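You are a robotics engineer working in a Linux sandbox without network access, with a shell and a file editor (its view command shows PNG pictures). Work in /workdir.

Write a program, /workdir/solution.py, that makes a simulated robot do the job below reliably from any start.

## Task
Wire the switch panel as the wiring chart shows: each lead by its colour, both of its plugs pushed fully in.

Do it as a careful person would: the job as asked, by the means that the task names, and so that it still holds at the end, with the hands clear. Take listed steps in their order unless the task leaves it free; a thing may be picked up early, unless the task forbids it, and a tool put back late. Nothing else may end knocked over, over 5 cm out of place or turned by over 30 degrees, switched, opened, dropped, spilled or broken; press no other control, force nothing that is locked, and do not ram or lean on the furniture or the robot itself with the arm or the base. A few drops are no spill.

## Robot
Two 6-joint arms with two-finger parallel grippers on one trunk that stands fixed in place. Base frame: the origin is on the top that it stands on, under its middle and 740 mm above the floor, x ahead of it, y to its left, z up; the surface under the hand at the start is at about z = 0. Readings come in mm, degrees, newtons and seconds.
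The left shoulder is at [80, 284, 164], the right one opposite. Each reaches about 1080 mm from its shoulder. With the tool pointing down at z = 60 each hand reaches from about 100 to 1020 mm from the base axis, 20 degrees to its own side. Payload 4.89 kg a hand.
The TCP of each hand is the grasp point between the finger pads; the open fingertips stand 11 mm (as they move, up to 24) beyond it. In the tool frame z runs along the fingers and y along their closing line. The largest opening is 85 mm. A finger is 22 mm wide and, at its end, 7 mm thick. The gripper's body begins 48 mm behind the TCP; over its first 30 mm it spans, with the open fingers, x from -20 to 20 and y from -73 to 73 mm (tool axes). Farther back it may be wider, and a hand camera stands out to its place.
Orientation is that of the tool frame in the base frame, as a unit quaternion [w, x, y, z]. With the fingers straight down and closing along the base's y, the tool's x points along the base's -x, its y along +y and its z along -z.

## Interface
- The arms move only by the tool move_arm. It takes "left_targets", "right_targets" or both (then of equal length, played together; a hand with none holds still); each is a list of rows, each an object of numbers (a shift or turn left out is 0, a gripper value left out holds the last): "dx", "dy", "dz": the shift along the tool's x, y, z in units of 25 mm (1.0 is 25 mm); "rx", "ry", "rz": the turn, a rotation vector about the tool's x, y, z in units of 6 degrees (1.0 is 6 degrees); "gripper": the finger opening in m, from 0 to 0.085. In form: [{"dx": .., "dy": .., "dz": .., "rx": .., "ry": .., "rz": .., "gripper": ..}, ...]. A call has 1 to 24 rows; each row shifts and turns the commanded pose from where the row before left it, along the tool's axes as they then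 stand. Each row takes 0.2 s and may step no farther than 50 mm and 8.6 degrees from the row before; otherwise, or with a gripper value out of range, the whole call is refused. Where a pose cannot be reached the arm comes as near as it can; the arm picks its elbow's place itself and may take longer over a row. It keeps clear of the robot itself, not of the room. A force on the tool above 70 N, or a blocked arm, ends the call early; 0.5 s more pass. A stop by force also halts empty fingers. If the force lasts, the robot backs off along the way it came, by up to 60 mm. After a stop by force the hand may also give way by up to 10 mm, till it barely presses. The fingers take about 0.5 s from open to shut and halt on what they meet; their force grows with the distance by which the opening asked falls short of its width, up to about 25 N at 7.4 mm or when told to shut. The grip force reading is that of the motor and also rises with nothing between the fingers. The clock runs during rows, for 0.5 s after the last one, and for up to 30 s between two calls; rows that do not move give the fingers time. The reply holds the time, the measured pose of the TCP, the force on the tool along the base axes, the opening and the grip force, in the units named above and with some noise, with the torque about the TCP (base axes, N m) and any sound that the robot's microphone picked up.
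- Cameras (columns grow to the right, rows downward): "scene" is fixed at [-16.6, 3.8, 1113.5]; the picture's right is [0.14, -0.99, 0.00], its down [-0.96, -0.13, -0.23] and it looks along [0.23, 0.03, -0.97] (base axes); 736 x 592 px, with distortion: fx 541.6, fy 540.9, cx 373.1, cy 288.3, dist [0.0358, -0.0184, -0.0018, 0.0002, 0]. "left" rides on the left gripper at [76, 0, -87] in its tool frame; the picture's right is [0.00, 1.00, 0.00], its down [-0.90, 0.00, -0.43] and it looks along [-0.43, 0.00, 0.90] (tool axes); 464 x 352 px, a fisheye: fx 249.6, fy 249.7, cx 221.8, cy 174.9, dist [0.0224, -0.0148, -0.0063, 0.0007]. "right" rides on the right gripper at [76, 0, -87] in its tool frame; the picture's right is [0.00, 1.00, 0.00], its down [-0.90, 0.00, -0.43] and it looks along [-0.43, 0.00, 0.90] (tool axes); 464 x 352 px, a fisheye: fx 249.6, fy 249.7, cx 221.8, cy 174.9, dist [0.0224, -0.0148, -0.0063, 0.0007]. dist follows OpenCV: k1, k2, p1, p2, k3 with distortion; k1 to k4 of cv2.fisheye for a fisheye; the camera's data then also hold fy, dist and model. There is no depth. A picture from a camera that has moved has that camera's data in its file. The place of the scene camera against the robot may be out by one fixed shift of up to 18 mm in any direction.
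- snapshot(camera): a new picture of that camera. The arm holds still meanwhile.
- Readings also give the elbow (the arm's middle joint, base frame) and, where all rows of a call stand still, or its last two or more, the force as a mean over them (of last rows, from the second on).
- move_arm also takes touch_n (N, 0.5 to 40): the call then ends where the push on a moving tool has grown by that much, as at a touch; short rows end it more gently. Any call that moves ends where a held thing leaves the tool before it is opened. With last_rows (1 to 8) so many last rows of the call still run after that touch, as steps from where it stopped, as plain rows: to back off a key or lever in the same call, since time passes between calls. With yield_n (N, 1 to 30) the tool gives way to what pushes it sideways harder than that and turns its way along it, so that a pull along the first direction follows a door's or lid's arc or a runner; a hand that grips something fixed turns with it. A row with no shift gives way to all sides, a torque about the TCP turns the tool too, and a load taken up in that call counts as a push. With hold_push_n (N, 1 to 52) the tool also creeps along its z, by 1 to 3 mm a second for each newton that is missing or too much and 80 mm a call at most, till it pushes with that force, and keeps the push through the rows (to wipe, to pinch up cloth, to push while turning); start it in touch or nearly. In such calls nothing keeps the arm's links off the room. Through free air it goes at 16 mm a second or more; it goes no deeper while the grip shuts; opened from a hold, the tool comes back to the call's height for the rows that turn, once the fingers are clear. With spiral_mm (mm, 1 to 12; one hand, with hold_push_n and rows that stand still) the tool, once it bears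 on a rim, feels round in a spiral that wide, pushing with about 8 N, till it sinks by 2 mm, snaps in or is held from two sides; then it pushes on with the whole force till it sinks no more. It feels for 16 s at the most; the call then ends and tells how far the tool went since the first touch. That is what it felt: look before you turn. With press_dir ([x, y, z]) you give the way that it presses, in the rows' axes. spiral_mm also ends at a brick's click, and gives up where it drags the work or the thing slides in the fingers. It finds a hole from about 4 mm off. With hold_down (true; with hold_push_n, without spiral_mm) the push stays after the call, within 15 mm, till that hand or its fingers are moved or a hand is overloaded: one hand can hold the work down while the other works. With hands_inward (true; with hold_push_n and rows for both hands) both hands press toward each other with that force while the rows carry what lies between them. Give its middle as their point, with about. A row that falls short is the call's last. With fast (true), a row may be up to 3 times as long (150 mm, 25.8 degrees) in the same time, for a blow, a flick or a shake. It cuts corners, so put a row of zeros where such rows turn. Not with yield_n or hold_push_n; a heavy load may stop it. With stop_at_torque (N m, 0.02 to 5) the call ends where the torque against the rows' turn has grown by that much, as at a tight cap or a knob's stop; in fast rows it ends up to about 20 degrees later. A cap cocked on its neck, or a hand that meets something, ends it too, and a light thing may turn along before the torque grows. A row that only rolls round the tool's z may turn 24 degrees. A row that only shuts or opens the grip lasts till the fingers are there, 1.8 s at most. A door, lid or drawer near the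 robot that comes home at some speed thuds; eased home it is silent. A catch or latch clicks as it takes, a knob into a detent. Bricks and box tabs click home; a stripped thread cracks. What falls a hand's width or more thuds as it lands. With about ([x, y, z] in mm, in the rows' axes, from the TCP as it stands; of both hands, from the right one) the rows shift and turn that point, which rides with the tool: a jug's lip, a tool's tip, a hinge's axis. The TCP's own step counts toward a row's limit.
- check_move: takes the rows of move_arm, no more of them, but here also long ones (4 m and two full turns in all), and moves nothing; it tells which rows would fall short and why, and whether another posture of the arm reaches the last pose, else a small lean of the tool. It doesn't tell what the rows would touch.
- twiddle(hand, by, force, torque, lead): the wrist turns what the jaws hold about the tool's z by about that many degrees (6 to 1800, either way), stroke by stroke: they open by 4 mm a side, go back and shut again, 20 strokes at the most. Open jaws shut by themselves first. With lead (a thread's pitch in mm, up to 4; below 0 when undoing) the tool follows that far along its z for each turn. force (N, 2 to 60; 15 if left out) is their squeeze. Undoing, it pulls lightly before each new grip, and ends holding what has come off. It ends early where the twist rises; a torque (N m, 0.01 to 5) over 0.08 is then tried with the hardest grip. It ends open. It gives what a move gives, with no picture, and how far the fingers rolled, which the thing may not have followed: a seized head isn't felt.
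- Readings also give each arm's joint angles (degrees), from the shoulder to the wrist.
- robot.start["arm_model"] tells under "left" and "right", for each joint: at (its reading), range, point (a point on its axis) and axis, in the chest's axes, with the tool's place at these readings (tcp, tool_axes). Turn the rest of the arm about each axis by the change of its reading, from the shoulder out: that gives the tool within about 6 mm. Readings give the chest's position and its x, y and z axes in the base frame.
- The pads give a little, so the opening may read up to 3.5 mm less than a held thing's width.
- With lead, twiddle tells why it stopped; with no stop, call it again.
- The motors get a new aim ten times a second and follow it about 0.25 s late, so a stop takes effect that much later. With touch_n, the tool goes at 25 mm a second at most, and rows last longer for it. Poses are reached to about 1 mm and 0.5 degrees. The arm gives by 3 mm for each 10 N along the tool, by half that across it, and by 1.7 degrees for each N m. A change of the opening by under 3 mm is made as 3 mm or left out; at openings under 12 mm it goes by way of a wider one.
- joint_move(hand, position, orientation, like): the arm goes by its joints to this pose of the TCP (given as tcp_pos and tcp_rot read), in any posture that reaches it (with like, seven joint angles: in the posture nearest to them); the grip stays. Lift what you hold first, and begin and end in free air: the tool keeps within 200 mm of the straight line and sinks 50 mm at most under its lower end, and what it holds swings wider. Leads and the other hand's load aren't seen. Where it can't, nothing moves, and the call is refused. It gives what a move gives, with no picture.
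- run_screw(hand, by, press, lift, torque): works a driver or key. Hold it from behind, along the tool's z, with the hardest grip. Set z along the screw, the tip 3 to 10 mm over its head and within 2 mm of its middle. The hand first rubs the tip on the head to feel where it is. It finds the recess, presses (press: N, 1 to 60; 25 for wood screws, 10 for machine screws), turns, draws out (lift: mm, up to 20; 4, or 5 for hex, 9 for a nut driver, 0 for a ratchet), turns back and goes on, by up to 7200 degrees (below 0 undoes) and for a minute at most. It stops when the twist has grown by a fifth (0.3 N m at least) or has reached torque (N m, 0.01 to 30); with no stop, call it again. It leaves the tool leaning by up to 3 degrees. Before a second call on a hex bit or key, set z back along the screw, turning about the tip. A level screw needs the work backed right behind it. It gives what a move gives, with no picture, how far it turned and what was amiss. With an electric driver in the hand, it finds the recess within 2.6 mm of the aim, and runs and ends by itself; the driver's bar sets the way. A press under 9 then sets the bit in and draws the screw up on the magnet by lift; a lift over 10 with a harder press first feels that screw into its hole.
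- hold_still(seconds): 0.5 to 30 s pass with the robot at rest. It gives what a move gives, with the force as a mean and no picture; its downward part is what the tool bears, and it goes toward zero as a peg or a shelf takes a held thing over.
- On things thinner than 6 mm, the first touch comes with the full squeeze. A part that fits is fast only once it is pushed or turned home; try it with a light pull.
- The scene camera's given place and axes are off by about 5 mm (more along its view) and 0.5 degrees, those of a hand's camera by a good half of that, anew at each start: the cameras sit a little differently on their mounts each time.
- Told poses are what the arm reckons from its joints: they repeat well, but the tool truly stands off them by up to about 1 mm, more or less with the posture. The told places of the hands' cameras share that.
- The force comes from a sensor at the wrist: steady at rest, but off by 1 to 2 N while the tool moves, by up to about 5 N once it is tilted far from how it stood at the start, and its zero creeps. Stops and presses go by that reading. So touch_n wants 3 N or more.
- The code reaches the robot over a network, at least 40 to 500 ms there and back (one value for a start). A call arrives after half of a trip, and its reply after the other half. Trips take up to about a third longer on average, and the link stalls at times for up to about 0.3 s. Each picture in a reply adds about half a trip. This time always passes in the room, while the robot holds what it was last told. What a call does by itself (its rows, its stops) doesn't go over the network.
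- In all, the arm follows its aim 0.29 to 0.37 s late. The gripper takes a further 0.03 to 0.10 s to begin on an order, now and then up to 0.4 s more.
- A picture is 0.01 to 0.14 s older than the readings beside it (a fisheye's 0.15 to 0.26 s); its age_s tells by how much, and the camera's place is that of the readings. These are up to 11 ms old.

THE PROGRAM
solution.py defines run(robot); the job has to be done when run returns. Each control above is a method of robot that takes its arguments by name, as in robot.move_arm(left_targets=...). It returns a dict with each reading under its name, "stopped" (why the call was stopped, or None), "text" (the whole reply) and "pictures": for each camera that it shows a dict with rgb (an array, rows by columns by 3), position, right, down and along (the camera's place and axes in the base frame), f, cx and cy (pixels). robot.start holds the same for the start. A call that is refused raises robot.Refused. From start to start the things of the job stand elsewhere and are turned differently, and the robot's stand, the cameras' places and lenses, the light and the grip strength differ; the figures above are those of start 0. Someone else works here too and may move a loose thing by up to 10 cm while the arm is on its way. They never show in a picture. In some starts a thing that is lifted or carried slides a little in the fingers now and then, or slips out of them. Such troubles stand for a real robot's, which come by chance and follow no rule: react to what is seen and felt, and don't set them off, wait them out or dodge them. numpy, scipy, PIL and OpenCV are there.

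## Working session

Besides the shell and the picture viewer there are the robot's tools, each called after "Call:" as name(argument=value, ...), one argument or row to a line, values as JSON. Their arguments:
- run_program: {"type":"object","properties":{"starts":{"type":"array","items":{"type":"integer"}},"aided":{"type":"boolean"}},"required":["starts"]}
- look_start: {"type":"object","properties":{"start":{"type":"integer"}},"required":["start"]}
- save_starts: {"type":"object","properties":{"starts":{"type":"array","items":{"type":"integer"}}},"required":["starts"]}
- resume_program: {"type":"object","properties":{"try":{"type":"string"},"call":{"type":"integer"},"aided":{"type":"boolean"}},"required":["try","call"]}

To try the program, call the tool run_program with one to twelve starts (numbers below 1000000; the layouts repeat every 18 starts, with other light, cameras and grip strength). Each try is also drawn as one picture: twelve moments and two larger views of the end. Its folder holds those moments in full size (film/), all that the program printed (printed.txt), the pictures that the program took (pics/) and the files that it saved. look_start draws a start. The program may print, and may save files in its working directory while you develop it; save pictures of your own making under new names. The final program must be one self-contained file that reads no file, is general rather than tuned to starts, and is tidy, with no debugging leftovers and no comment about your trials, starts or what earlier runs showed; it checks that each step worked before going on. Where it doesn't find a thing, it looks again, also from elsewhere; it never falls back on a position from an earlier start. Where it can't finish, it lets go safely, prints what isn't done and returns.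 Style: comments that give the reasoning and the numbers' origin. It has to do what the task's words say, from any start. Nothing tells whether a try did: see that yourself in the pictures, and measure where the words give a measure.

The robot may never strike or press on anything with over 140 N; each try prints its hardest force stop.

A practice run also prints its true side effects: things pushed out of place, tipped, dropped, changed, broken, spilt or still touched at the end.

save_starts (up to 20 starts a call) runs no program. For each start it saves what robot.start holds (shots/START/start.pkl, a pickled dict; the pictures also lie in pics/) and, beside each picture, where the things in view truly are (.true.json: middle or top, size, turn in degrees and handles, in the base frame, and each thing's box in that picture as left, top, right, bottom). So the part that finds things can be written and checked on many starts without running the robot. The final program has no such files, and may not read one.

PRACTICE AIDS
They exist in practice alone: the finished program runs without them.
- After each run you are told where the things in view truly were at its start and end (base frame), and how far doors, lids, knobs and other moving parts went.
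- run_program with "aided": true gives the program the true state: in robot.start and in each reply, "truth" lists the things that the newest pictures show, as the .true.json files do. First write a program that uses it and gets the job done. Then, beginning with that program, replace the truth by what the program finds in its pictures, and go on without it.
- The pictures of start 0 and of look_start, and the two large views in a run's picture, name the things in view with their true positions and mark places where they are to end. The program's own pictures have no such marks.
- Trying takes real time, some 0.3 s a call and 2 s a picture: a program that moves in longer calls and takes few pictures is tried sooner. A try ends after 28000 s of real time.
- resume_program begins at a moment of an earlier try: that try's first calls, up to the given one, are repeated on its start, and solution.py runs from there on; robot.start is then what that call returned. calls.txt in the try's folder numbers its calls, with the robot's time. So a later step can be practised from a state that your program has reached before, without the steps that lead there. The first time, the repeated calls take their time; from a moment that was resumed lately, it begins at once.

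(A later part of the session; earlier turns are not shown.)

```bash
cd /workdir && sed -n 1,420p solution.py
```

```text
"""Wire the switch panel as its chart shows.

The plugs lie flat and the sockets face up, so a plug cannot go in as it was picked up. One hand
therefore lifts a lead, the other takes the plug that then hangs pin down, and the first lets go and
takes its own plug in the same way. Both plugs are pushed in before either hand lets go, so that no
loose end trails over the panel. At the end every plug is looked at, and pressed again if in doubt.

All seeing is done with the hand cameras, which are first calibrated on the panel's sockets.
Where there is a choice of poses, its "merit" is counted in mm of clearance: the weights say
how much clearance a shorter way or a plainer grasp is worth.
"""
import itertools
from collections import namedtuple
from contextlib import contextmanager

import cv2
import numpy as np
from scipy.optimize import least_squares, linear_sum_assignment
from scipy.spatial import cKDTree
from scipy.spatial.transform import Rotation

# Lengths are in mm, angles in degrees, forces in N.

# The legend of the wiring chart.
WIRING = {
    "brown": ("MAINS L", "SWITCH 1"),
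    "red": ("SWITCH 2", "BOARD L"),
    "blue": ("MAINS N", "BOARD N"),
    "orange": ("BOARD M1", "CUT-OUT 1"),
    "yellow": ("CUT-OUT 2", "MOTOR A"),
    "purple": ("BOARD M2", "MOTOR B"),
}
COLOUR_AT = {socket: colour for colour, sockets in WIRING.items() for socket in sockets}

# The panel, triangulated from hand-camera pictures. Its frame lies on the bench
# under the middle of the BOARD row, x toward the chart, y toward MAINS.
SOCKET_TOP = 30.0
SOCKETS = {
    "MAINS L": (-38, 112), "MAINS N": (0, 112),
    "SWITCH 1": (-78, 61), "SWITCH 2": (-78, 23),
    "CUT-OUT 1": (-78, -37), "CUT-OUT 2": (-78, -75),
    "MOTOR A": (-28, -114), "MOTOR B": (10, -114),
    "BOARD M2": (0, 57), "BOARD L": (0, 19), "BOARD M1": (0, -19), "BOARD N": (0, -57),
}
SOCKET_POINTS = np.array([(x, y, SOCKET_TOP) for x, y in SOCKETS.values()])
# The switch's red rocker must not be pressed. It and the yellow and blue capacitors could pass for plugs.
ROCKER = (-104, 42, 20)
DECOYS = [ROCKER, (34, 57, 24), (35, 33, 24)]

# A plug: its width as the gripper reads it, and the ends of its body and of its boot
# as the pictures give them, along its axis from the middle of the body.
PLUG_WIDTH = 12.0
PLUG_FACE = 12.0
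PLUG_BOOT = -22.0

# The shut fingertips and the hand camera in the tool frame, from the robot's description.
FINGERTIP = np.array([0.0, 0.0, 23.5])
CAMERA = np.array([76.0, 0.0, -87.0])

HANDS = ("left", "right")
SIDE = {"left": 1.0, "right": -1.0}
OTHER = {"left": "right", "right": "left"}
UP = np.array([0.0, 0.0, 1.0])


class Trouble(Exception):
    """A step did not work; the caller decides how to go on."""


@contextmanager
def reported(subject):
    """Print a trouble and go on after the block."""
    try:
        yield
    except Trouble as trouble:
        print(f"{subject}: {trouble}")


# ---------------------------------------------------------------- geometry

def unit(v):
    v = np.asarray(v, float)
    return v / (np.linalg.norm(v, axis=-1, keepdims=True) + 1e-12)


def wrap(angle, period=360.0):
    return (angle + period / 2) % period - period / 2


def heading(azimuth):
    return np.array([np.cos(np.radians(azimuth)), np.sin(np.radians(azimuth)), 0.0])


def azimuth_of(v):
    return float(np.degrees(np.arctan2(v[1], v[0])))


def turn(vector):
    """Rotation matrix of a rotation vector in degrees."""
    return cv2.Rodrigues(np.radians(np.asarray(vector, float)))[0]


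def turn_vector(matrix):
    return np.degrees(Rotation.from_matrix(matrix).as_rotvec())


def grid(xs, ys, z):
    return np.stack(np.broadcast_arrays(xs[:, None], ys[None, :], float(z)), -1)


class Pose(namedtuple("Pose", "p R")):
    """A frame: its origin, and its axes as columns."""

    def out(self, points):
        return np.asarray(points, float) @ self.R.T + self.p

    def into(self, points):
        return (np.asarray(points, float) - self.p) @ self.R

    def then(self, inner):
        return Pose(self.out(inner.p), self.R @ inner.R)

    def seen_from(self, frame):
        return Pose(frame.into(self.p), frame.R.T @ self.R)

    def shifted(self, shift):
        return Pose(self.p + shift, self.R)


def tool_axes(azimuth, pitch=0.0):
    """Fingers down with the camera on the side `azimuth`, then swung toward that side by `pitch`."""
    x = heading(azimuth)
    return np.column_stack([x, np.cross(-UP, x), -UP]) @ turn([0, pitch, 0])


def placing(local, point, axes):
    """The tool pose with these axes that has its point `local` at `point`."""
    return Pose(np.asarray(point, float) - axes @ local, axes)


def aiming(point, distance, axes, off_axis=12.0):
    """The tool pose whose camera sees `point`, `off_axis` from the tool's z (the fingers are at 30)."""
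    sight = turn([0, -off_axis, 0])[:, 2]
    return placing(CAMERA + distance * sight, point, axes)


# ----------------------------------------------------------------- cameras

class View:
    """A hand camera's picture with its fisheye geometry."""

    def __init__(self, picture, mount=np.zeros(6)):
        self.rgb = np.ascontiguousarray(picture["rgb"])
        axes = np.column_stack([picture["right"], picture["down"], picture["along"]])
        self.told = Pose(np.array(picture["position"], float), Rotation.from_matrix(axes).as_matrix())
        self.focal = np.array([picture["f"], picture["fy"]])
        self.centre = np.array([picture["cx"], picture["cy"]])
        self.series = np.r_[np.asarray(picture["dist"], float)[3::-1], 1.0]
        self.remount(mount)

    def remount(self, mount):
        """Correct the told pose by the mount's error: a shift and a turn in the camera's axes."""
        self.pose = self.told.then(Pose(mount[:3], turn(mount[3:])))

    def project(self, points):
        q = self.pose.into(points)
        r = np.hypot(q[..., 0], q[..., 1]) + 1e-9
        angle = np.arctan2(r, q[..., 2])
        scale = angle * np.polyval(self.series, np.minimum(angle, 1.3) ** 2) / r
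        return q[..., :2] * scale[..., None] * self.focal + self.centre

    def sample(self, points, image=None):
        """The picture's values at points of the room; zero outside of it."""
        return pixels_at(self.rgb if image is None else image, self.project(points))

    def shows(self, points, margin=6):
        u, v = np.moveaxis(self.project(points), -1, 0)
        return (u > margin) & (u < self.rgb.shape[1] - margin) & (v > margin) & (v < self.rgb.shape[0] - margin)


def pixels_at(image, pixels):
    flat = pixels.astype(np.float32).reshape(-1, pixels.shape[-2], 2)
    values = cv2.remap(image.astype(np.float32, copy=False), flat[..., 0], flat[..., 1], cv2.INTER_LINEAR)
    return values.reshape(pixels.shape[:-1] + image.shape[2:])


# ------------------------------------------------------ arms and obstacles

def balls(start, end, radius, count):
    return np.column_stack([np.linspace(start, end, count), np.full(count, float(radius))])


def gap(a, b):
    """The least distance between two sets of balls (rows of x, y, z, radius)."""
    return float((np.linalg.norm(a[:, None, :3] - b[None, :, :3], axis=-1) - a[:, None, 3] - b[None, :, 3]).min())


# The hand as balls, fingers nearly shut, sized from its description and from pictures. The robot's
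# own guard leaves the cameras out and lets one hand meet the other, so these are checked here.
HAND_BALLS = np.vstack(
    [balls((0, s * 14, 12), (0, s * 18, -18), 13, 3) for s in (1, -1)]      # fingers
    + [balls((0, s * 26, -36), (0, s * 45, -66), 19, 3) for s in (1, -1)]   # their linkage
    + [balls((0, 0, -90), (0, 0, -265), 43, 6),                             # body and last wrist link
       balls((50, 0, -116), (65, 0, -113), 12, 2),                          # camera bracket
       balls((82, 0, -100), (82, 0, -100), 23, 1)])                         # camera
# The mast between the arms: foot, foot plate and the pole that leans back.
MAST_BALLS = np.vstack([balls((0, 0, 15), (0, 0, 15), 52, 1), balls((-90, 0, 95), (75, 0, 95), 33, 7),
                        balls((0, 0, 100), (-190, 0, 900), 22, 25)])


def hand_balls(pose, opening):
    local = HAND_BALLS[:, :3].copy()
    # The fingers move out by half the opening, the far end of their linkage by a third of that.
    local[:, 1] += np.sign(local[:, 1]) * (opening - PLUG_WIDTH) * np.interp(local[:, 2], (-66, -18), (0.17, 0.5))
    return np.column_stack([pose.out(local), HAND_BALLS[:, 3]])


class Arm:
    """Closed-form kinematics of one arm, elbow up, with its sizes from robot.start["arm_model"]."""

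    def __init__(self, model, chest):
        points, axes = np.array(model["point"], float), np.array(model["axis"], float)
        across = axes[1]

        def length(a, b):
            return float(np.linalg.norm(np.cross(a - b, across)))

        self.base = np.asarray(chest, float) + points[0]
        self.offset = float((points[5] - points[0]) @ across)
        self.upper = length(points[3], points[1])
        self.fore = length(points[4], points[3])
        self.link = abs(float((points[6] - points[5]) @ axes[5]))
        self.hand = abs(float((np.array(model["tcp"]) - points[5]) @ axes[6]))
        self.most_bend = model["range"][3][1] - 5.5     # the elbow halts 4.5 degrees short of its range
        self.most_roll = model["range"][6][1] - 2.0

    def wrist(self, pose):
        """Wrist centre, the azimuth of the arm's plane, the axis of the fifth joint and the tool's roll."""
        x, _, z = pose.R.T
        centre = pose.p - self.hand * z
        out = centre - self.base
        share = np.clip(self.offset / np.hypot(out[0], out[1]), -1, 1)
        swing = azimuth_of(out) - np.degrees(np.arcsin(share))
        fifth = unit(np.cross(heading(swing + 90), z))
        roll = np.degrees(np.arctan2(np.cross(x, fifth) @ z, x @ fifth))
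        return centre, swing, fifth, roll

    def shape(self, pose, opening):
        """The arm as balls (its root, the moving rest) and its clearance from itself; None out of reach."""
        centre, swing, fifth, roll = self.wrist(pose)
        ahead, side = heading(swing), heading(swing + 90) * self.offset
        fourth = centre + self.link * fifth - side
        r, h = (fourth - self.base) @ ahead, fourth[2] - self.base[2]
        span = np.hypot(r, h)
        bend = (span ** 2 - self.upper ** 2 - self.fore ** 2) / (2 * self.upper * self.fore)
        if abs(roll) > self.most_roll or r < 0 or abs(bend) > 0.97:
            return None
        rise = np.arctan2(h, r) + np.arccos((span ** 2 + self.upper ** 2 - self.fore ** 2) / (2 * span * self.upper))
        elbow = self.base + self.upper * (np.cos(rise) * ahead + np.sin(rise) * UP)
        root = np.vstack([balls(self.base * (1, 1, 0.2), self.base, 72, 4),
                          balls(self.base, self.base + 1.15 * side, 76, 4),
                          balls(self.base + side, elbow + side, 55, 10)])
        hand = hand_balls(pose, opening)
        wrist = np.vstack([balls(fourth - 0.2 * side, fourth + side, 44, 5),
                           balls(fourth + side + 20 * fifth, centre, 44, 4)])
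        fore = np.vstack([balls(elbow + 1.1 * side, elbow, 66, 4), balls(elbow, fourth, 45, 10)])
        to_stop = self.fore * (np.radians(self.most_bend) - np.arccos(bend))
        own = min(gap(np.vstack([hand, wrist]), root), gap(hand, fore), to_stop)
        return root, np.vstack([hand, wrist, fore]), own

    def line(self, start, end, step, step_turn):
        """Poses from start to end: straight, and turning the way that the wrist's stop allows."""
        spins, tilts = [], []
        for pose in (start, end):
            axis = np.cross(-UP, pose.R[:, 2])
            tilt = unit(axis) * np.degrees(np.arctan2(np.linalg.norm(axis), -pose.R[2, 2]))
            _, swing, _, roll = self.wrist(pose)
            near = 180 + swing + roll
            spins.append(near + wrap(azimuth_of(turn(-tilt) @ pose.R[:, 0]) - near))
            tilts.append(tilt)
        tips = start.out(FINGERTIP), end.out(FINGERTIP)
        angle = abs(spins[1] - spins[0]) + np.linalg.norm(tilts[1] - tilts[0])
        count = max(np.linalg.norm(tips[1] - tips[0]) / step, angle / step_turn)

        def at(t):
            axes = turn(tilts[0] + t * (tilts[1] - tilts[0])) @ tool_axes(spins[0] + t * (spins[1] - spins[0]))
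            return placing(FINGERTIP, tips[0] + t * (tips[1] - tips[0]), axes)

        return at, count


# ------------------------------------------------------------------ moving

def box_distance(points, low, high):
    """How far points lie outside a box; below zero inside."""
    beyond = np.maximum(np.subtract(low, points), np.subtract(points, high))
    return np.linalg.norm(np.maximum(beyond, 0), axis=-1) + np.minimum(beyond.max(-1), 0)


# The obstacles, with their sizes as measured. The chart is a board that leans back;
# its frame lies at the middle of its foot, z up its face.
CHART_LEAN = turn([0, 28, 0])
CHART_BOX = (0, -212, 0), (170, 212, 302)
PANEL_LOW, PANEL_HIGH = (-122, -158), (62, 158)
PLUG_ROOF = 66.0     # the boots of seated plugs
CORD_ROOF = 110.0    # plugged cords flop over and stay under this
NO_ROOF = -20.0      # for a hand that works on the panel, or is only to rise from it


class Rig:
    """Moves the hands along checked routes and takes their pictures."""

    def __init__(self, robot):
        self.robot, self.state = robot, robot.start
        self.arms = {h: Arm(self.state["arm_model"][h], self.state["chest position"]) for h in HANDS}
        self.mount = {h: np.zeros(6) for h in HANDS}
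        self.panel = self.chart = None
        self.sounds = []
        # The clearance that is good enough for a route. The robot's own guard may stop
        # the arm 15 mm before the balls meet; where it does, roomier routes are sought.
        self.ample = 15.0

    def pose(self, hand):
        w, x, y, z = self.state[hand + "_tcp_rot"]
        return Pose(np.array(self.state[hand + "_tcp_pos"], float), Rotation.from_quat([x, y, z, w]).as_matrix())

    def poses(self):
        return {hand: self.pose(hand) for hand in HANDS}

    def width(self, hand):
        return self.state[hand + "_gripper_width"]

    def force(self, hand):
        return np.array(self.state[hand + "_ft_force"], float)

    def shift(self, hand, offsets, **options):
        """Lead the commanded pose through these offsets from where it is, a row for each."""
        steps = np.diff(np.vstack([np.zeros(3), offsets]), axis=0) @ self.pose(hand).R
        self.send({hand: [row(Pose(step, np.eye(3))) for step in steps]}, **options)

    def look(self, hand):
        return View(self.robot.snapshot(camera=hand)["pictures"][hand], self.mount[hand])

    def wait(self, seconds):
        self.state = self.robot.hold_still(seconds=seconds)

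    def send(self, rows, **options):
        try:
            self.state = self.robot.move_arm(**{hand + "_targets": r for hand, r in rows.items()}, **options)
        except self.robot.Refused as refusal:
            raise Trouble(f"a move was refused: {refusal}") from None
        self.sounds += [word for line in self.state["text"].splitlines() if line.startswith("heard")
                        for word in ("snap", "pop") if word in line]

    def grip(self, openings):
        self.send({hand: [{"gripper": opening / 1000}] for hand, opening in openings.items()})

    def clearance(self, poses, roof=CORD_ROOF, openings=None):
        """The least room of these arms from themselves, each other, the mast, the chart and the panel."""
        room, bodies = [], []
        for hand, pose in poses.items():
            shape = self.arms[hand].shape(pose, (openings or {}).get(hand, self.width(hand)))
            if shape is None:
                return -1000.0
            root, limbs, own = shape
            bodies.append(np.vstack([root, limbs]))
            centres, radii = limbs[:, :3], limbs[:, 3]
            room += [own, gap(bodies[-1], MAST_BALLS)]
            if self.chart is not None:
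                room.append((box_distance(self.chart.into(centres), *CHART_BOX) - radii).min())
            if self.panel is not None:
                box = (*PANEL_LOW, -999), (*PANEL_HIGH, roof)
                room.append((box_distance(self.panel.into(centres), *box) - radii).min())
        if len(bodies) == 2:
            room.append(gap(*bodies))
        return float(min(room))

    def path(self, start, goals, step, step_turn):
        lines = {h: self.arms[h].line(start[h], goal, step, step_turn) for h, goal in goals.items()}
        count = max(1, int(np.ceil(max(n for _, n in lines.values()))))
        return [{h: at(i / count) for h, (at, _) in lines.items()} for i in range(count + 1)]

    def route_clearance(self, route, roof=CORD_ROOF, hopeless=-np.inf):
        here, room = self.poses(), np.inf
        for goals in route:
            for poses in self.path(here, goals, 25, 10):
                room = min(room, self.clearance({**here, **poses}, roof))
                if room <= hopeless:
                    return room
            here = {**here, **goals}
        return room

    def clearest(self, hand, poses, enough):
        """As a goal, the first pose with enough room on the straight way there, else the one with the most."""
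        return {hand: max(poses, key=lambda pose: min(enough, self.route_clearance([{hand: pose}], NO_ROOF)))}

    def move(self, goals, step=40.0, step_turn=8.0, rest=0, **options):
        """Go straight to the goals; `rest` rows at the end let the arm settle for a picture."""
        path = self.path(self.poses(), goals, step, step_turn)
        rows = {h: [row(b[h].seen_from(a[h])) for a, b in zip(path, path[1:])] + [{}] * rest for h in goals}
        for first in range(0, len(path) - 1 + rest, 24):
            self.send({h: r[first:first + 24] for h, r in rows.items()}, **options)
            if self.state["stopped"]:
                raise Trouble(self.state["stopped"])
            for hand, aim in path[min(first + 24, len(path) - 1)].items():
                miss = self.pose(hand).seen_from(aim)
                if np.linalg.norm(miss.p) > 8 or np.linalg.norm(turn_vector(miss.R)) > 4:
                    self.ample = min(self.ample + 15, 45)
                    raise Trouble(f"the {hand} hand fell short")

    def feel(self, goals, force):
        """Go slowly, and stop at a touch. Says whether the way was free."""
        try:
            self.move(goals, step=5, step_turn=3, touch_n=force)
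        except Trouble:
            if "force" not in (self.state["stopped"] or ""):
                raise
        return not self.state["stopped"]

    def routes(self, goals):
```

```bash
cd /workdir && sed -n 420,860p solution.py
```

```text
    def routes(self, goals):
        """Ways to the goals, the plainest first: straight, raised, by the front, and one hand after the other."""
        here = self.poses()

        def raised(poses, height):
            return {h: poses[h].shifted(UP * max(0.0, height - poses[h].p[2])) for h in goals}

        yield [goals]
        for height in (150, 260, 340):
            yield [raised(here, height), raised(goals, height), goals]
        for inward in (120, 0):
            places = {h: self.arms[h].base * (1, 1, 0) + (330, -SIDE[h] * inward, max(340, here[h].p[2]))
                      for h in goals}
            hubs = [{h: Pose(places[h], poses[h].R) for h in goals} for poses in (here, goals)]
            square = [{h: Pose(places[h], tool_axes(180)) for h in goals}]
            for middle in (square, hubs):
                yield [raised(here, 150), *middle, raised(goals, 150), goals]
                yield [*middle, goals]

    def best_route(self, goals, roof=CORD_ROOF):
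        """The first route that is about as clear as its ends, else the clearest, and its clearance."""
        here = self.poses()
        enough = min(self.ample, self.clearance(here, roof) - 1, self.clearance({**here, **goals}, roof) - 1)
        routes = self.routes(goals)
        if len(goals) == 2:
            alone = {h: list(self.routes({h: goals[h]})) for h in HANDS}
            routes = itertools.chain(routes, (a + b for h in HANDS for a in alone[h] for b in alone[OTHER[h]]))
        best, most = None, -np.inf
        for route in routes:
            room = self.route_clearance(route, roof, most)
            if room > most:
                best, most = route, room
            if room >= enough:
                break
        return best, most

    def travel(self, goals, roof=CORD_ROOF, **options):
        """Go to the goals by a clear route, taking the panel to be as high as `roof`."""
        route, room = self.best_route(goals, roof)
        if room < min(0.0, self.clearance(self.poses(), roof) - 1):
            raise Trouble("no clear way for the arm")
        for leg in route[:-1]:
            if any(np.linalg.norm(leg[h].out(CAMERA) - self.pose(h).out(CAMERA)) > 3 for h in leg):
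                self.move(leg, **{**options, "rest": 0})
        self.move(route[-1], **options)

    def parking(self, hand):
        return Pose(self.arms[hand].base + (340, 0, 190), tool_axes(180))


def row(step):
    """A step of the tool as a row of move_arm, whose units are 25 mm and 6 degrees."""
    return {key: float(value) for key, value in
            zip(("dx", "dy", "dz", "rx", "ry", "rz"), np.r_[step.p / 25, turn_vector(step.R) / 6])}


# ------------------------------------------------------- finding the panel

def ring_match(view, points, pitch):
    """How much each place of a level grid looks like a socket: a brass ring of 11 mm round a dark hole."""
    patch = view.sample(points)
    brass = np.ascontiguousarray(patch[..., 0] - 0.8 * patch[..., 2])
    half = int(round(6.5 / pitch))
    offsets = np.arange(-half, half + 1) * pitch
    radius = np.hypot(offsets[:, None], offsets[None, :])
    ring = (np.tanh((radius - 2.7) / 0.9) - np.tanh((radius - 5.3) / 0.9)).astype(np.float32)
    return np.pad(cv2.matchTemplate(brass, ring, cv2.TM_CCOEFF_NORMED), half)


def find_panel(view):
    """The panel's pose by the pattern of its twelve sockets, or None."""
    xs, ys = np.arange(0.0, 620), np.arange(-400.0, 400)
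    match = ring_match(view, grid(xs, ys, SOCKET_TOP), 1.0)
    match = cv2.GaussianBlur(cv2.dilate(np.maximum(match, 0), np.ones((3, 3))), (0, 0), 0.7)
    padded = np.pad(match, 130)
    best, panel = 0.45, None    # the true pattern scores 0.6 or more on average, chance about 0.35
    for yaw in np.arange(-40.0, 41):
        axes = turn([0, 0, yaw])
        shifts = np.rint(SOCKET_POINTS @ axes.T).astype(int) + 130
        score = sum(padded[i:i + len(xs), j:j + len(ys)] for i, j, _ in shifts) / len(shifts)
        i, j = np.unravel_index(score.argmax(), score.shape)
        if score[i, j] > best:
            best, panel = score[i, j], Pose(np.array([xs[i], ys[j], 0.0]), axes)
    return panel


def sight_sockets(view, panel, reach):
    """The sockets seen within `reach` of where they should be: their numbers and pixels."""
    numbers, pixels = [], []
    pitch = 0.25
    offsets = np.arange(-reach - 6.5, reach + 6.6, pitch)
    for number, point in enumerate(panel.out(SOCKET_POINTS)):
        if not view.shows(point, 12):
            continue
        match = ring_match(view, point + grid(offsets, offsets, 0), pitch)
        i, j = np.unravel_index(match.argmax(), match.shape)
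        if match[i, j] > 0.62 and max(abs(offsets[i]), abs(offsets[j])) < reach - pitch:
            place = offsets[[i, j]] + pitch * np.array([vertex(*match[i - 1:i + 2, j]), vertex(*match[i, j - 1:j + 2])])
            numbers.append(number)
            pixels.append(view.project(point + np.r_[place, 0]))
    return np.array(numbers, int), np.array(pixels).reshape(-1, 2)


def vertex(before, peak, after):
    """Where the parabola through three samples peaks, in samples from the middle one."""
    return 0.5 * (before - after) / (before - 2 * peak + after - 1e-9)


def calibrate(views, panel):
    """Fit the panel's pose and both cameras' mount errors to the sockets in (hand, view) pairs."""
    def unpack(x):
        mounts = {"left": x[3:9], "right": x[9:15]}
        for hand, view in views:
            view.remount(mounts[hand])
        return Pose(np.r_[x[:2], 0], turn([0, 0, x[2]])), mounts

    def misfit(x, sights):
        sockets = unpack(x)[0].out(SOCKET_POINTS)
        errors = [(view.project(sockets[n]) - pixels).ravel() / 0.3 for (_, view), (n, pixels) in zip(views, sights)]
        # The mounts are off by some 2.5 mm and 0.3 degrees.
        return np.concatenate(errors + [x[3:] / np.tile(np.repeat([2.5, 0.3], 3), 2)])

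    x = np.r_[panel.p[:2], azimuth_of(panel.R[:, 0]), np.zeros(12)]
    for reach in (10, 3):
        panel = unpack(x)[0]
        sights = [sight_sockets(view, panel, reach) for _, view in views]
        if any(sum(len(n) for (h, _), (n, _) in zip(views, sights) if h == hand) < 12 for hand in HANDS):
            raise Trouble("too few sockets seen")
        x = least_squares(misfit, x, args=(sights,), loss="soft_l1").x
    return unpack(x)


# ----------------------------------------- finding the chart and the plugs

def tint(rgb):
    """A colour without its brightness: red less green, and green less blue."""
    rgb = np.asarray(rgb, np.float32)
    return (rgb[..., :2] - rgb[..., 1:]) / (rgb.max(-1, keepdims=True) + 15)


# Tints sampled from hand-camera pictures, from shade to overexposure.
TINTS = {
    "brown": [(0.31, 0.15), (0.38, 0.18), (0.45, 0.22)],
    "red": [(0.50, 0.05), (0.62, 0.04), (0.75, 0.04)],
    "orange": [(0.53, 0.30), (0.42, 0.27), (0.39, 0.36), (0.26, 0.33), (0.14, 0.32), (0.04, 0.33)],
    "yellow": [(0.20, 0.62), (0.08, 0.75), (0.12, 0.50), (0.00, 0.62), (0.00, 0.45), (-0.01, 0.30)],
    "blue": [(-0.17, -0.33), (-0.20, -0.45), (-0.28, -0.36), (-0.26, -0.52), (-0.30, -0.22)],
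    "purple": [(0.22, -0.30), (0.36, -0.42), (0.34, -0.56), (0.45, -0.53)],
}
# Grey parts, the bench from shade to overexposure, and the circuit board.
DULL_TINTS = [(0, 0), (0.13, 0.18), (0.07, 0.11), (0.01, 0.13), (-0.5, 0.3)]
# Brown has the hue of orange, and orange burns out to yellow. What tells them apart
# is a lying plug's red, green and blue as shares of those of the bench beside it.
SHARES = {
    "brown": (0.89, 0.55, 0.41), "red": (1.35, 0.44, 0.46), "orange": (1.55, 1.0, 0.55),
    "yellow": (1.5, 1.45, 0.52), "blue": (0.35, 0.78, 1.72), "purple": (0.94, 0.55, 1.47),
}


def nearest(tints, samples):
    return np.linalg.norm(tints[..., None, :] - np.asarray(samples, np.float32), axis=-1).min(-1)


def likeness(rgb, colour):
    """From 0 to 1: how much each pixel has this lead's colour."""
    tints = tint(rgb)
    own, dull = nearest(tints, TINTS[colour]), nearest(tints, DULL_TINTS)
    return np.clip(2 * dull / (dull + own) - 0.5, 0, 1) * np.clip(2 - own / 0.12, 0, 1)


# The colour squares of the chart's legend, in the chart's frame.
LEGEND = {"brown": (0, 191, 71), "red": (0, 191, 47), "blue": (0, 191, 23),
          "orange": (0, -13, 71), "yellow": (0, -13, 47), "purple": (0, -13, 23)}


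def find_chart(views, panel):
    """The chart's pose, by the colour squares of its legend, or None."""
    feet = panel.out(grid(np.arange(60.0, 320, 4), np.arange(-240.0, 240, 4), 0))
    maps = [{c: cv2.GaussianBlur(likeness(view.rgb, c), (0, 0), 2) for c in LEGEND} for view in views]
    best, chart = 3.0, None     # more than one column of three has to fit
    for yaw in np.arange(-30.0, 31, 1.5):
        axes = panel.R @ turn([0, 0, yaw]) @ CHART_LEAN
        score = sum(np.max([view.sample(feet + axes @ square, m[c]) for view, m in zip(views, maps)], 0)
                    for c, square in LEGEND.items())
        if score.max() > best:
            best, chart = score.max(), Pose(feet.reshape(-1, 3)[score.argmax()], axes)
    return chart


# Where along a lying plug the fingers (22 mm wide) may come down; at 40 they are past its pin.
LANDINGS = (0, 12, 25, 40, -25, -40)
# A lying plug: how well its outline fits, how badly each colour does, and how cluttered each landing is.
Sighting = namedtuple("Sighting", "pose score misfits crowding")


def plug_axes(axis):
    """A plug's frame: z toward the pin, y level."""
    side = unit(np.cross(UP, axis) + (0, 1e-6, 0))
    return np.column_stack([np.cross(side, axis), side, axis])


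def colour_misfits(plug, bench):
    """How badly each lead's colour explains a plug's, allowing for gloss, shade and burnt-out channels."""
    gains = np.exp(np.linspace(-0.6, 0.4, 41))[:, None]
    misfits = {}
    for colour, share in SHARES.items():
        red, green, blue = np.log((np.minimum(gains * share * bench, 254) + 30) / (plug + 30)).T
        # Hue is far surer than brightness, so the ratio of red to green counts most.
        errors = [2.5 * (red - green), 0.6 * (blue - green), green, 0.5 * np.log(gains[:, 0])]
        misfits[colour] = float(np.linalg.norm(errors, axis=0).min())
    return misfits


def lying_plugs(view, panel, chart):
    """All plugs that one picture shows lying on the bench."""
    pitch, level = 1.5, PLUG_WIDTH / 2
    places = grid(np.arange(-60, 700, pitch), np.arange(-650, 650, pitch), level)
    top = view.sample(places)
    sight = places - view.pose.p
    eye, ends = chart.into(view.pose.p), chart.into(places)
    crossing = eye + (ends - eye) * (eye[0] / (eye[0] - ends[..., :1] + 1e-9))
    on_chart = (ends[..., 0] > 0) & (abs(crossing[..., 1]) < CHART_BOX[1][1])
    on_panel = box_distance(panel.into(places)[..., :2], PANEL_LOW, PANEL_HIGH) < 0
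    usable = view.shows(places) & (unit(sight)[..., 2] < -0.6) & ~on_chart & ~on_panel
    if usable.sum() < 500:
        return []
    tints = tint(top)
    bench = np.median(tints[usable & (top[..., 1] >= np.median(top[usable][:, 1]))], 0)
    dull = [bench, bench / 2, (0, 0)]
    vivid = cv2.GaussianBlur(nearest(tints, dull), (0, 0), 1.0)
    # A body stays vivid over 7 mm across; a cord does not.
    thick = cv2.GaussianBlur(cv2.erode(vivid, cv2.getStructuringElement(cv2.MORPH_ELLIPSE, (5, 5))), (0, 0), 2.0)
    peaks = usable & (thick > 0.07) & (thick == cv2.dilate(thick, np.ones((9, 9))))

    along, across = np.arange(-44.0, 31), np.arange(-16.0, 17)
    a, c = along[8:-8, None], abs(across[None, 4:-4])
    half_width = np.interp(a, (-23, -13, -12, 12, 13), (2, 3.8, 6.8, 6.8, -1))
    outline = cv2.GaussianBlur(np.clip(half_width - c + 0.5, 0, 1).astype(np.float32), (0, 0), 1.0)
    frames = [plug_axes(heading(yaw)) for yaw in range(0, 360, 6)]
    patches = np.array([along[:, None, None] * f[:, 2] + across[None, :, None] * f[:, 1] for f in frames])
    found = []
    for place in places[peaks][np.argsort(-thick[peaks])[:30]]:
        colours = view.sample(place + patches)
        own = np.median(tint(colours[0, 41:48, 13:20]).reshape(-1, 2), 0) - bench
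        offsets = tint(colours) - bench
        share = offsets @ own / (own @ own)
        aside = np.linalg.norm(offsets - share[..., None] * own, axis=-1)
        member = (np.clip(share, 0, 1) * np.clip(2 - aside / 0.15, 0, 1)).astype(np.float32)
        scores = np.array([cv2.matchTemplate(m, outline, cv2.TM_CCOEFF_NORMED) for m in member])
        k, i, j = np.unravel_index(scores.argmax(), scores.shape)
        pose = Pose(place + frames[k] @ (0, j - 4, i - 8), frames[k])
        body = np.median(colours[k, i + 28:i + 45, j + 9:j + 16].reshape(-1, 3), 0)
        around = colours.reshape(-1, 3)[::7]
        beside = np.median(around[np.argsort(nearest(tint(around), [bench]))[:len(around) // 2]], 0)
        # Whatever else is vivid where the fingers come down would be trodden on or pinched along.
        lengthwise, sideways = np.arange(-52.0, 53), np.arange(-21.0, 22)
        zone = tint(view.sample(pose.out(grid(lengthwise, sideways, 0)[..., ::-1])))
        foreign = (nearest(zone, dull) > 0.17) & ((unit(zone - bench) @ unit(own) < 0.8) | (abs(sideways) > 10))
        crowding = {ahead: float(foreign[abs(lengthwise - ahead) <= 12].mean()) for ahead in LANDINGS}
        found.append(Sighting(pose, float(scores.max()), colour_misfits(body, beside + 1), crowding))
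    # A plug scores 0.9 when it lies free and 0.7 in a heap; bends of cords reach 0.64.
    return distinct([s for s in found if s.score > 0.66 and min(s.misfits.values()) < 0.6])


def distinct(sightings):
    """Of sightings of the same plug, the best."""
    kept = []
    for sighting in sorted(sightings, key=lambda s: 0.3 * min(s.misfits.values()) - s.score):
        if all(np.linalg.norm(sighting.pose.p - other.pose.p) > 11 for other in kept):
            kept.append(sighting)
    return kept


# The body with its rounded edges, and the boot with the start of the cord, as corners of convex shapes.
BODY_CORNERS = np.array([np.multiply(signs, size) for signs in itertools.product((1, -1), repeat=3)
                         for size in ((6, 4.9, 10.9), (4.9, 6, 10.9), (4.9, 4.9, 12))])
BOOT_CORNERS = np.array([radius * heading(a) + z * UP for a in range(0, 360, 45)
                         for radius, z in ((3.9, -PLUG_FACE), (2.0, PLUG_BOOT - 3))])


def outline_distance(view, plug, pixels, shapes=(BODY_CORNERS, BOOT_CORNERS)):
    """How many pixels each pixel lies outside the plug's outline."""
    distances = []
    for corners in shapes:
        points = view.project(plug.out(corners))
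        hull = points[cv2.convexHull(points.astype(np.float32), returnPoints=False)[:, 0]]
        normals = unit(np.roll(hull, -1, 0) - hull)[:, ::-1] * (1, -1)
        distances.append((pixels @ normals.T - (hull * normals).sum(1)).max(1))
    return np.min(distances, 0)


def rough_plug(colour, views, low, high, least_dip, decoys=()):
    """The likeliest place and axis of a plug inside a box, from pictures taken at different places."""
    places = np.stack(np.meshgrid(*[np.arange(a, b + 1, 2.5) for a, b in zip(low, high)], indexing="ij"), -1)
    maps = [likeness(view.rgb, colour) for view in views]
    scores = []
    for view, image in zip(views, maps):
        scale = view.focal[0] / np.linalg.norm(np.add(low, high) / 2 - view.pose.p)
        blob = cv2.GaussianBlur(image, (0, 0), 4.5 * scale) - cv2.GaussianBlur(image, (0, 0), 18 * scale)
        scores.append(view.sample(places, blob))
    score = np.min(scores, 0) + 0.5 * np.mean(scores, 0)
    for decoy in decoys:
        score[np.linalg.norm(places - decoy, axis=-1) < 20] = 0
    if score.max() < 0.4:    # a plug gives 0.7 to 1, a cord 0.3
        return None
    centre = places.reshape(-1, 3)[score.argmax()]
    # Along the true axis the body, boot and cord are coloured and the pin is not.
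    stations = np.array([-30, -25, -20, -15, -10, -5, 5, 10, 17, 21])
    weights = np.array([0.5, 1, 1, 1, 1, 1, 1, 1, -1.5, -1.5])
    axes = np.array([np.cos(dip) * heading(a) - np.sin(dip) * UP for dip in np.radians(np.arange(least_dip, 90, 6))
                     for a in np.arange(0, 360, 6 / np.cos(dip))])
    points = centre + axes[:, None] * stations[:, None]
    fit = sum(view.sample(points, cv2.GaussianBlur(image, (0, 0), 1.5)) @ weights for view, image in zip(views, maps))
    return Pose(centre, plug_axes(axes[fit.argmax()]))


def plug_pixels(view, plug, colour, learn):
    """The pixels round a plug, how much each is part of it and how sure that is.

    With `learn` a pixel is judged by the colours that lie well inside and outside of the outline near it.
    """
    ends = view.project(plug.out(np.vstack([BODY_CORNERS, BOOT_CORNERS])))
    low = np.maximum(ends.min(0) - 9, 0).astype(int)
    high = np.minimum(ends.max(0) + 9, view.rgb.shape[1::-1]).astype(int)
    if (high - low < 20).any():
        raise Trouble("the plug is out of the picture")
    pixels = np.stack(np.meshgrid(np.arange(low[0], high[0]), np.arange(low[1], high[1])), -1).reshape(-1, 2)
    outside = outline_distance(view, plug, pixels)
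    from_body = outline_distance(view, plug, pixels, (BODY_CORNERS,))
    near, far = (np.linalg.norm(pixels - view.project(plug.out(UP * z)), axis=1) for z in (PLUG_BOOT + 2, PLUG_BOOT))
    keep = (outside < 7) & ((near < far) | (from_body < 1))
    pixels, outside = pixels[keep], outside[keep]
    rgb = view.rgb[pixels[:, 1], pixels[:, 0]].astype(np.float32)
    member = likeness(rgb, colour)
    # Glare burns a face out to white, so white may be either.
    weight = np.interp(rgb.min(1) / np.percentile(view.rgb, 99.9), (0.72, 0.85), (1, 0.25))
    inner, outer = outside < -1.5, outside > 2.5
    if learn and min(inner.sum(), outer.sum()) > 20:
        traits = np.column_stack([tint(rgb), 0.25 * np.log(rgb.max(1) + 15), 0.003 * pixels])
        own, rest = (cKDTree(traits[part]).query(traits, [8])[0][:, 0] for part in (inner, outer))
        member = np.clip(1.8 * rest / (rest + own) - 0.4, 0, 1)
        weight *= np.clip((rest + own) / 0.25, 0, 1)
    return pixels.astype(float), member, weight


def fit_plug(colour, views, plug, rolls=(0,)):
    """Fit a plug's pose to its outlines. Also gives the blank share of each."""
    def moved(x, start):
        return start.then(Pose(x[:3], turn(x[3:6])))

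    def misfit(x, start, data):
        pose = moved(x, start)
        # x[6] swells the outline: colour bleeds a little across an edge.
        errors = [weight * (0.5 - 0.5 * np.tanh((outline_distance(view, pose, pixels) - x[6]) / 1.3) - member)
                  for view, (pixels, member, weight) in zip(views, data)]
        return np.concatenate(errors + [x[:6] * 0.01, x[6:] * 2])

    for learn, tries in ((False, (0,)), (True, rolls), (True, (0,))):
        data = [plug_pixels(view, plug, colour, learn) for view in views]
        starts = [plug.then(Pose(np.zeros(3), turn([0, 0, roll]))) for roll in tries]
        fits = [least_squares(misfit, np.zeros(7), args=(start, data), loss="soft_l1", f_scale=0.3, max_nfev=25,
                              x_scale=(1, 1, 1, 4, 4, 8, 0.5), ftol=1e-4) for start in starts]
        fit, start = min(zip(fits, starts), key=lambda pair: pair[0].cost)
        plug = moved(fit.x, start)
    return plug, np.array([blank_share(view, plug, colour) for view in views])


def blank_share(view, plug, colour):
    """The share of the plug's outline that surely shows something else."""
    pixels, member, weight = plug_pixels(view, plug, colour, False)
    return float(np.mean((weight * (1 - member) > 0.6)[outline_distance(view, plug, pixels) < 0]))


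def standing_out(view, seated, colour):
    """How far a plug stands above its seated pose; infinite if no plug of this colour is seen there."""
    if not view.shows(seated.p, 30):
        return np.inf
    lifts, lift = np.arange(-4, 12.1, 0.25), 0.0
    for learn in (False, True):
        pixels, member, weight = plug_pixels(view, seated.shifted(UP * lift), colour, learn)
        outside = outline_distance(view, seated, pixels)
        # A plug differs from what is round it by 0.6 to 0.9; an empty socket under a cord by 0.5 at the most.
        if member[outside < 0].mean() - np.median(member[outside > 2.5]) < 0.55:
            return np.inf
        outlines = np.tanh([outline_distance(view, seated.shifted(UP * z), pixels) for z in lifts])
        lift = lifts[np.argmin(outlines @ (weight * (member - 0.5)))]
    return lift


# ------------------------------------------------------------------ the job

# A plug as it is held for plugging in, in the tool frame: 30 degrees off the fingers, so that
# the cord passes the palm, and so far out that the fingertips end 5.5 mm above the socket and
# cannot pin another cord (4 mm) down.
GRASP = Pose(np.array([4.5, 0.0, 19.7]), turn([0, 30, 0]))
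# An opening that passes a plug with 5 mm a side and spares its neighbours.
AJAR = 22.0
# A plug takes some 10 N to go in, and slides in the fingers from about 35.
PUSH = 20.0
# The side to which a hand leans: away from the other hand, or out from the panel.
OWN_SIDE = {"left": 90.0, "right": 270.0}
OUTWARD = {"MAINS": 90.0, "SWITCH": 180.0, "CUT-OUT": 180.0, "MOTOR": 270.0, "BOARD": 0.0}
# The inner sockets go first, while no loop lies over them.
ORDER = ("red", "orange", "blue", "purple", "brown", "yellow")
# A picture puts a plug that is home up to 3.5 mm too high.
SEEN_HOME = 4.0
# A lying plug that scores more is surely one; a doubled cord can reach 0.81.
PLAIN = 0.83
# Ways to hold a hand for looking down, as (azimuth, pitch), the best first.
STANCES = [(azimuth, pitch) for azimuth in (180, 130, 230, 80, 280) for pitch in (10, 25, 40)]


def hanging_offset(axis):
    """Where a lead's free plug hangs from the held one, whose pin points along `axis` (measured)."""
    rise = np.degrees(np.arcsin(-axis[2]))
    return (heading(azimuth_of(-axis)) * np.interp(rise, (-30, 0, 50, 70), (31, 55, 51, 45))
            - UP * np.interp(rise, (-30, 0, 50, 70), (277, 257, 224, 210)))


def leaning(azimuth, angle):
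    """The turn that leans an upright hand toward `azimuth`."""
    return turn(angle * heading(azimuth + 90))


def between_pads(plug):
    """A plug's pose in the tool frame once the closing fingers have centred and squared it."""
    return Pose(plug.p * (1, 0, 1), turn([0, np.degrees(np.arctan2(plug.R[0, 2], plug.R[2, 2])), 0]))


def drawn_back(pose, distance):
    return pose.shifted(-distance * pose.R[:, 2])


def grasp_from_above(sighting, ahead, flip, pitch, lean):
    """The tool pose for a lying plug: as deep as the bench allows, or a cord that lies under the fingers."""
    plug = sighting.pose
    axes = tool_axes(azimuth_of(plug.R[:, 2]) + flip, pitch) @ turn([lean, 0, 0])
    corner = 8 * abs(axes[2, 0]) + 12 * abs(axes[2, 1])      # how far a slanted fingertip reaches lower
    depth = 1.2 if sighting.crowding[0] > 0.02 else 2.8
    return placing(FINGERTIP, plug.p + ahead * heading(azimuth_of(plug.R[:, 2])) + (corner - depth) * UP, axes)
```

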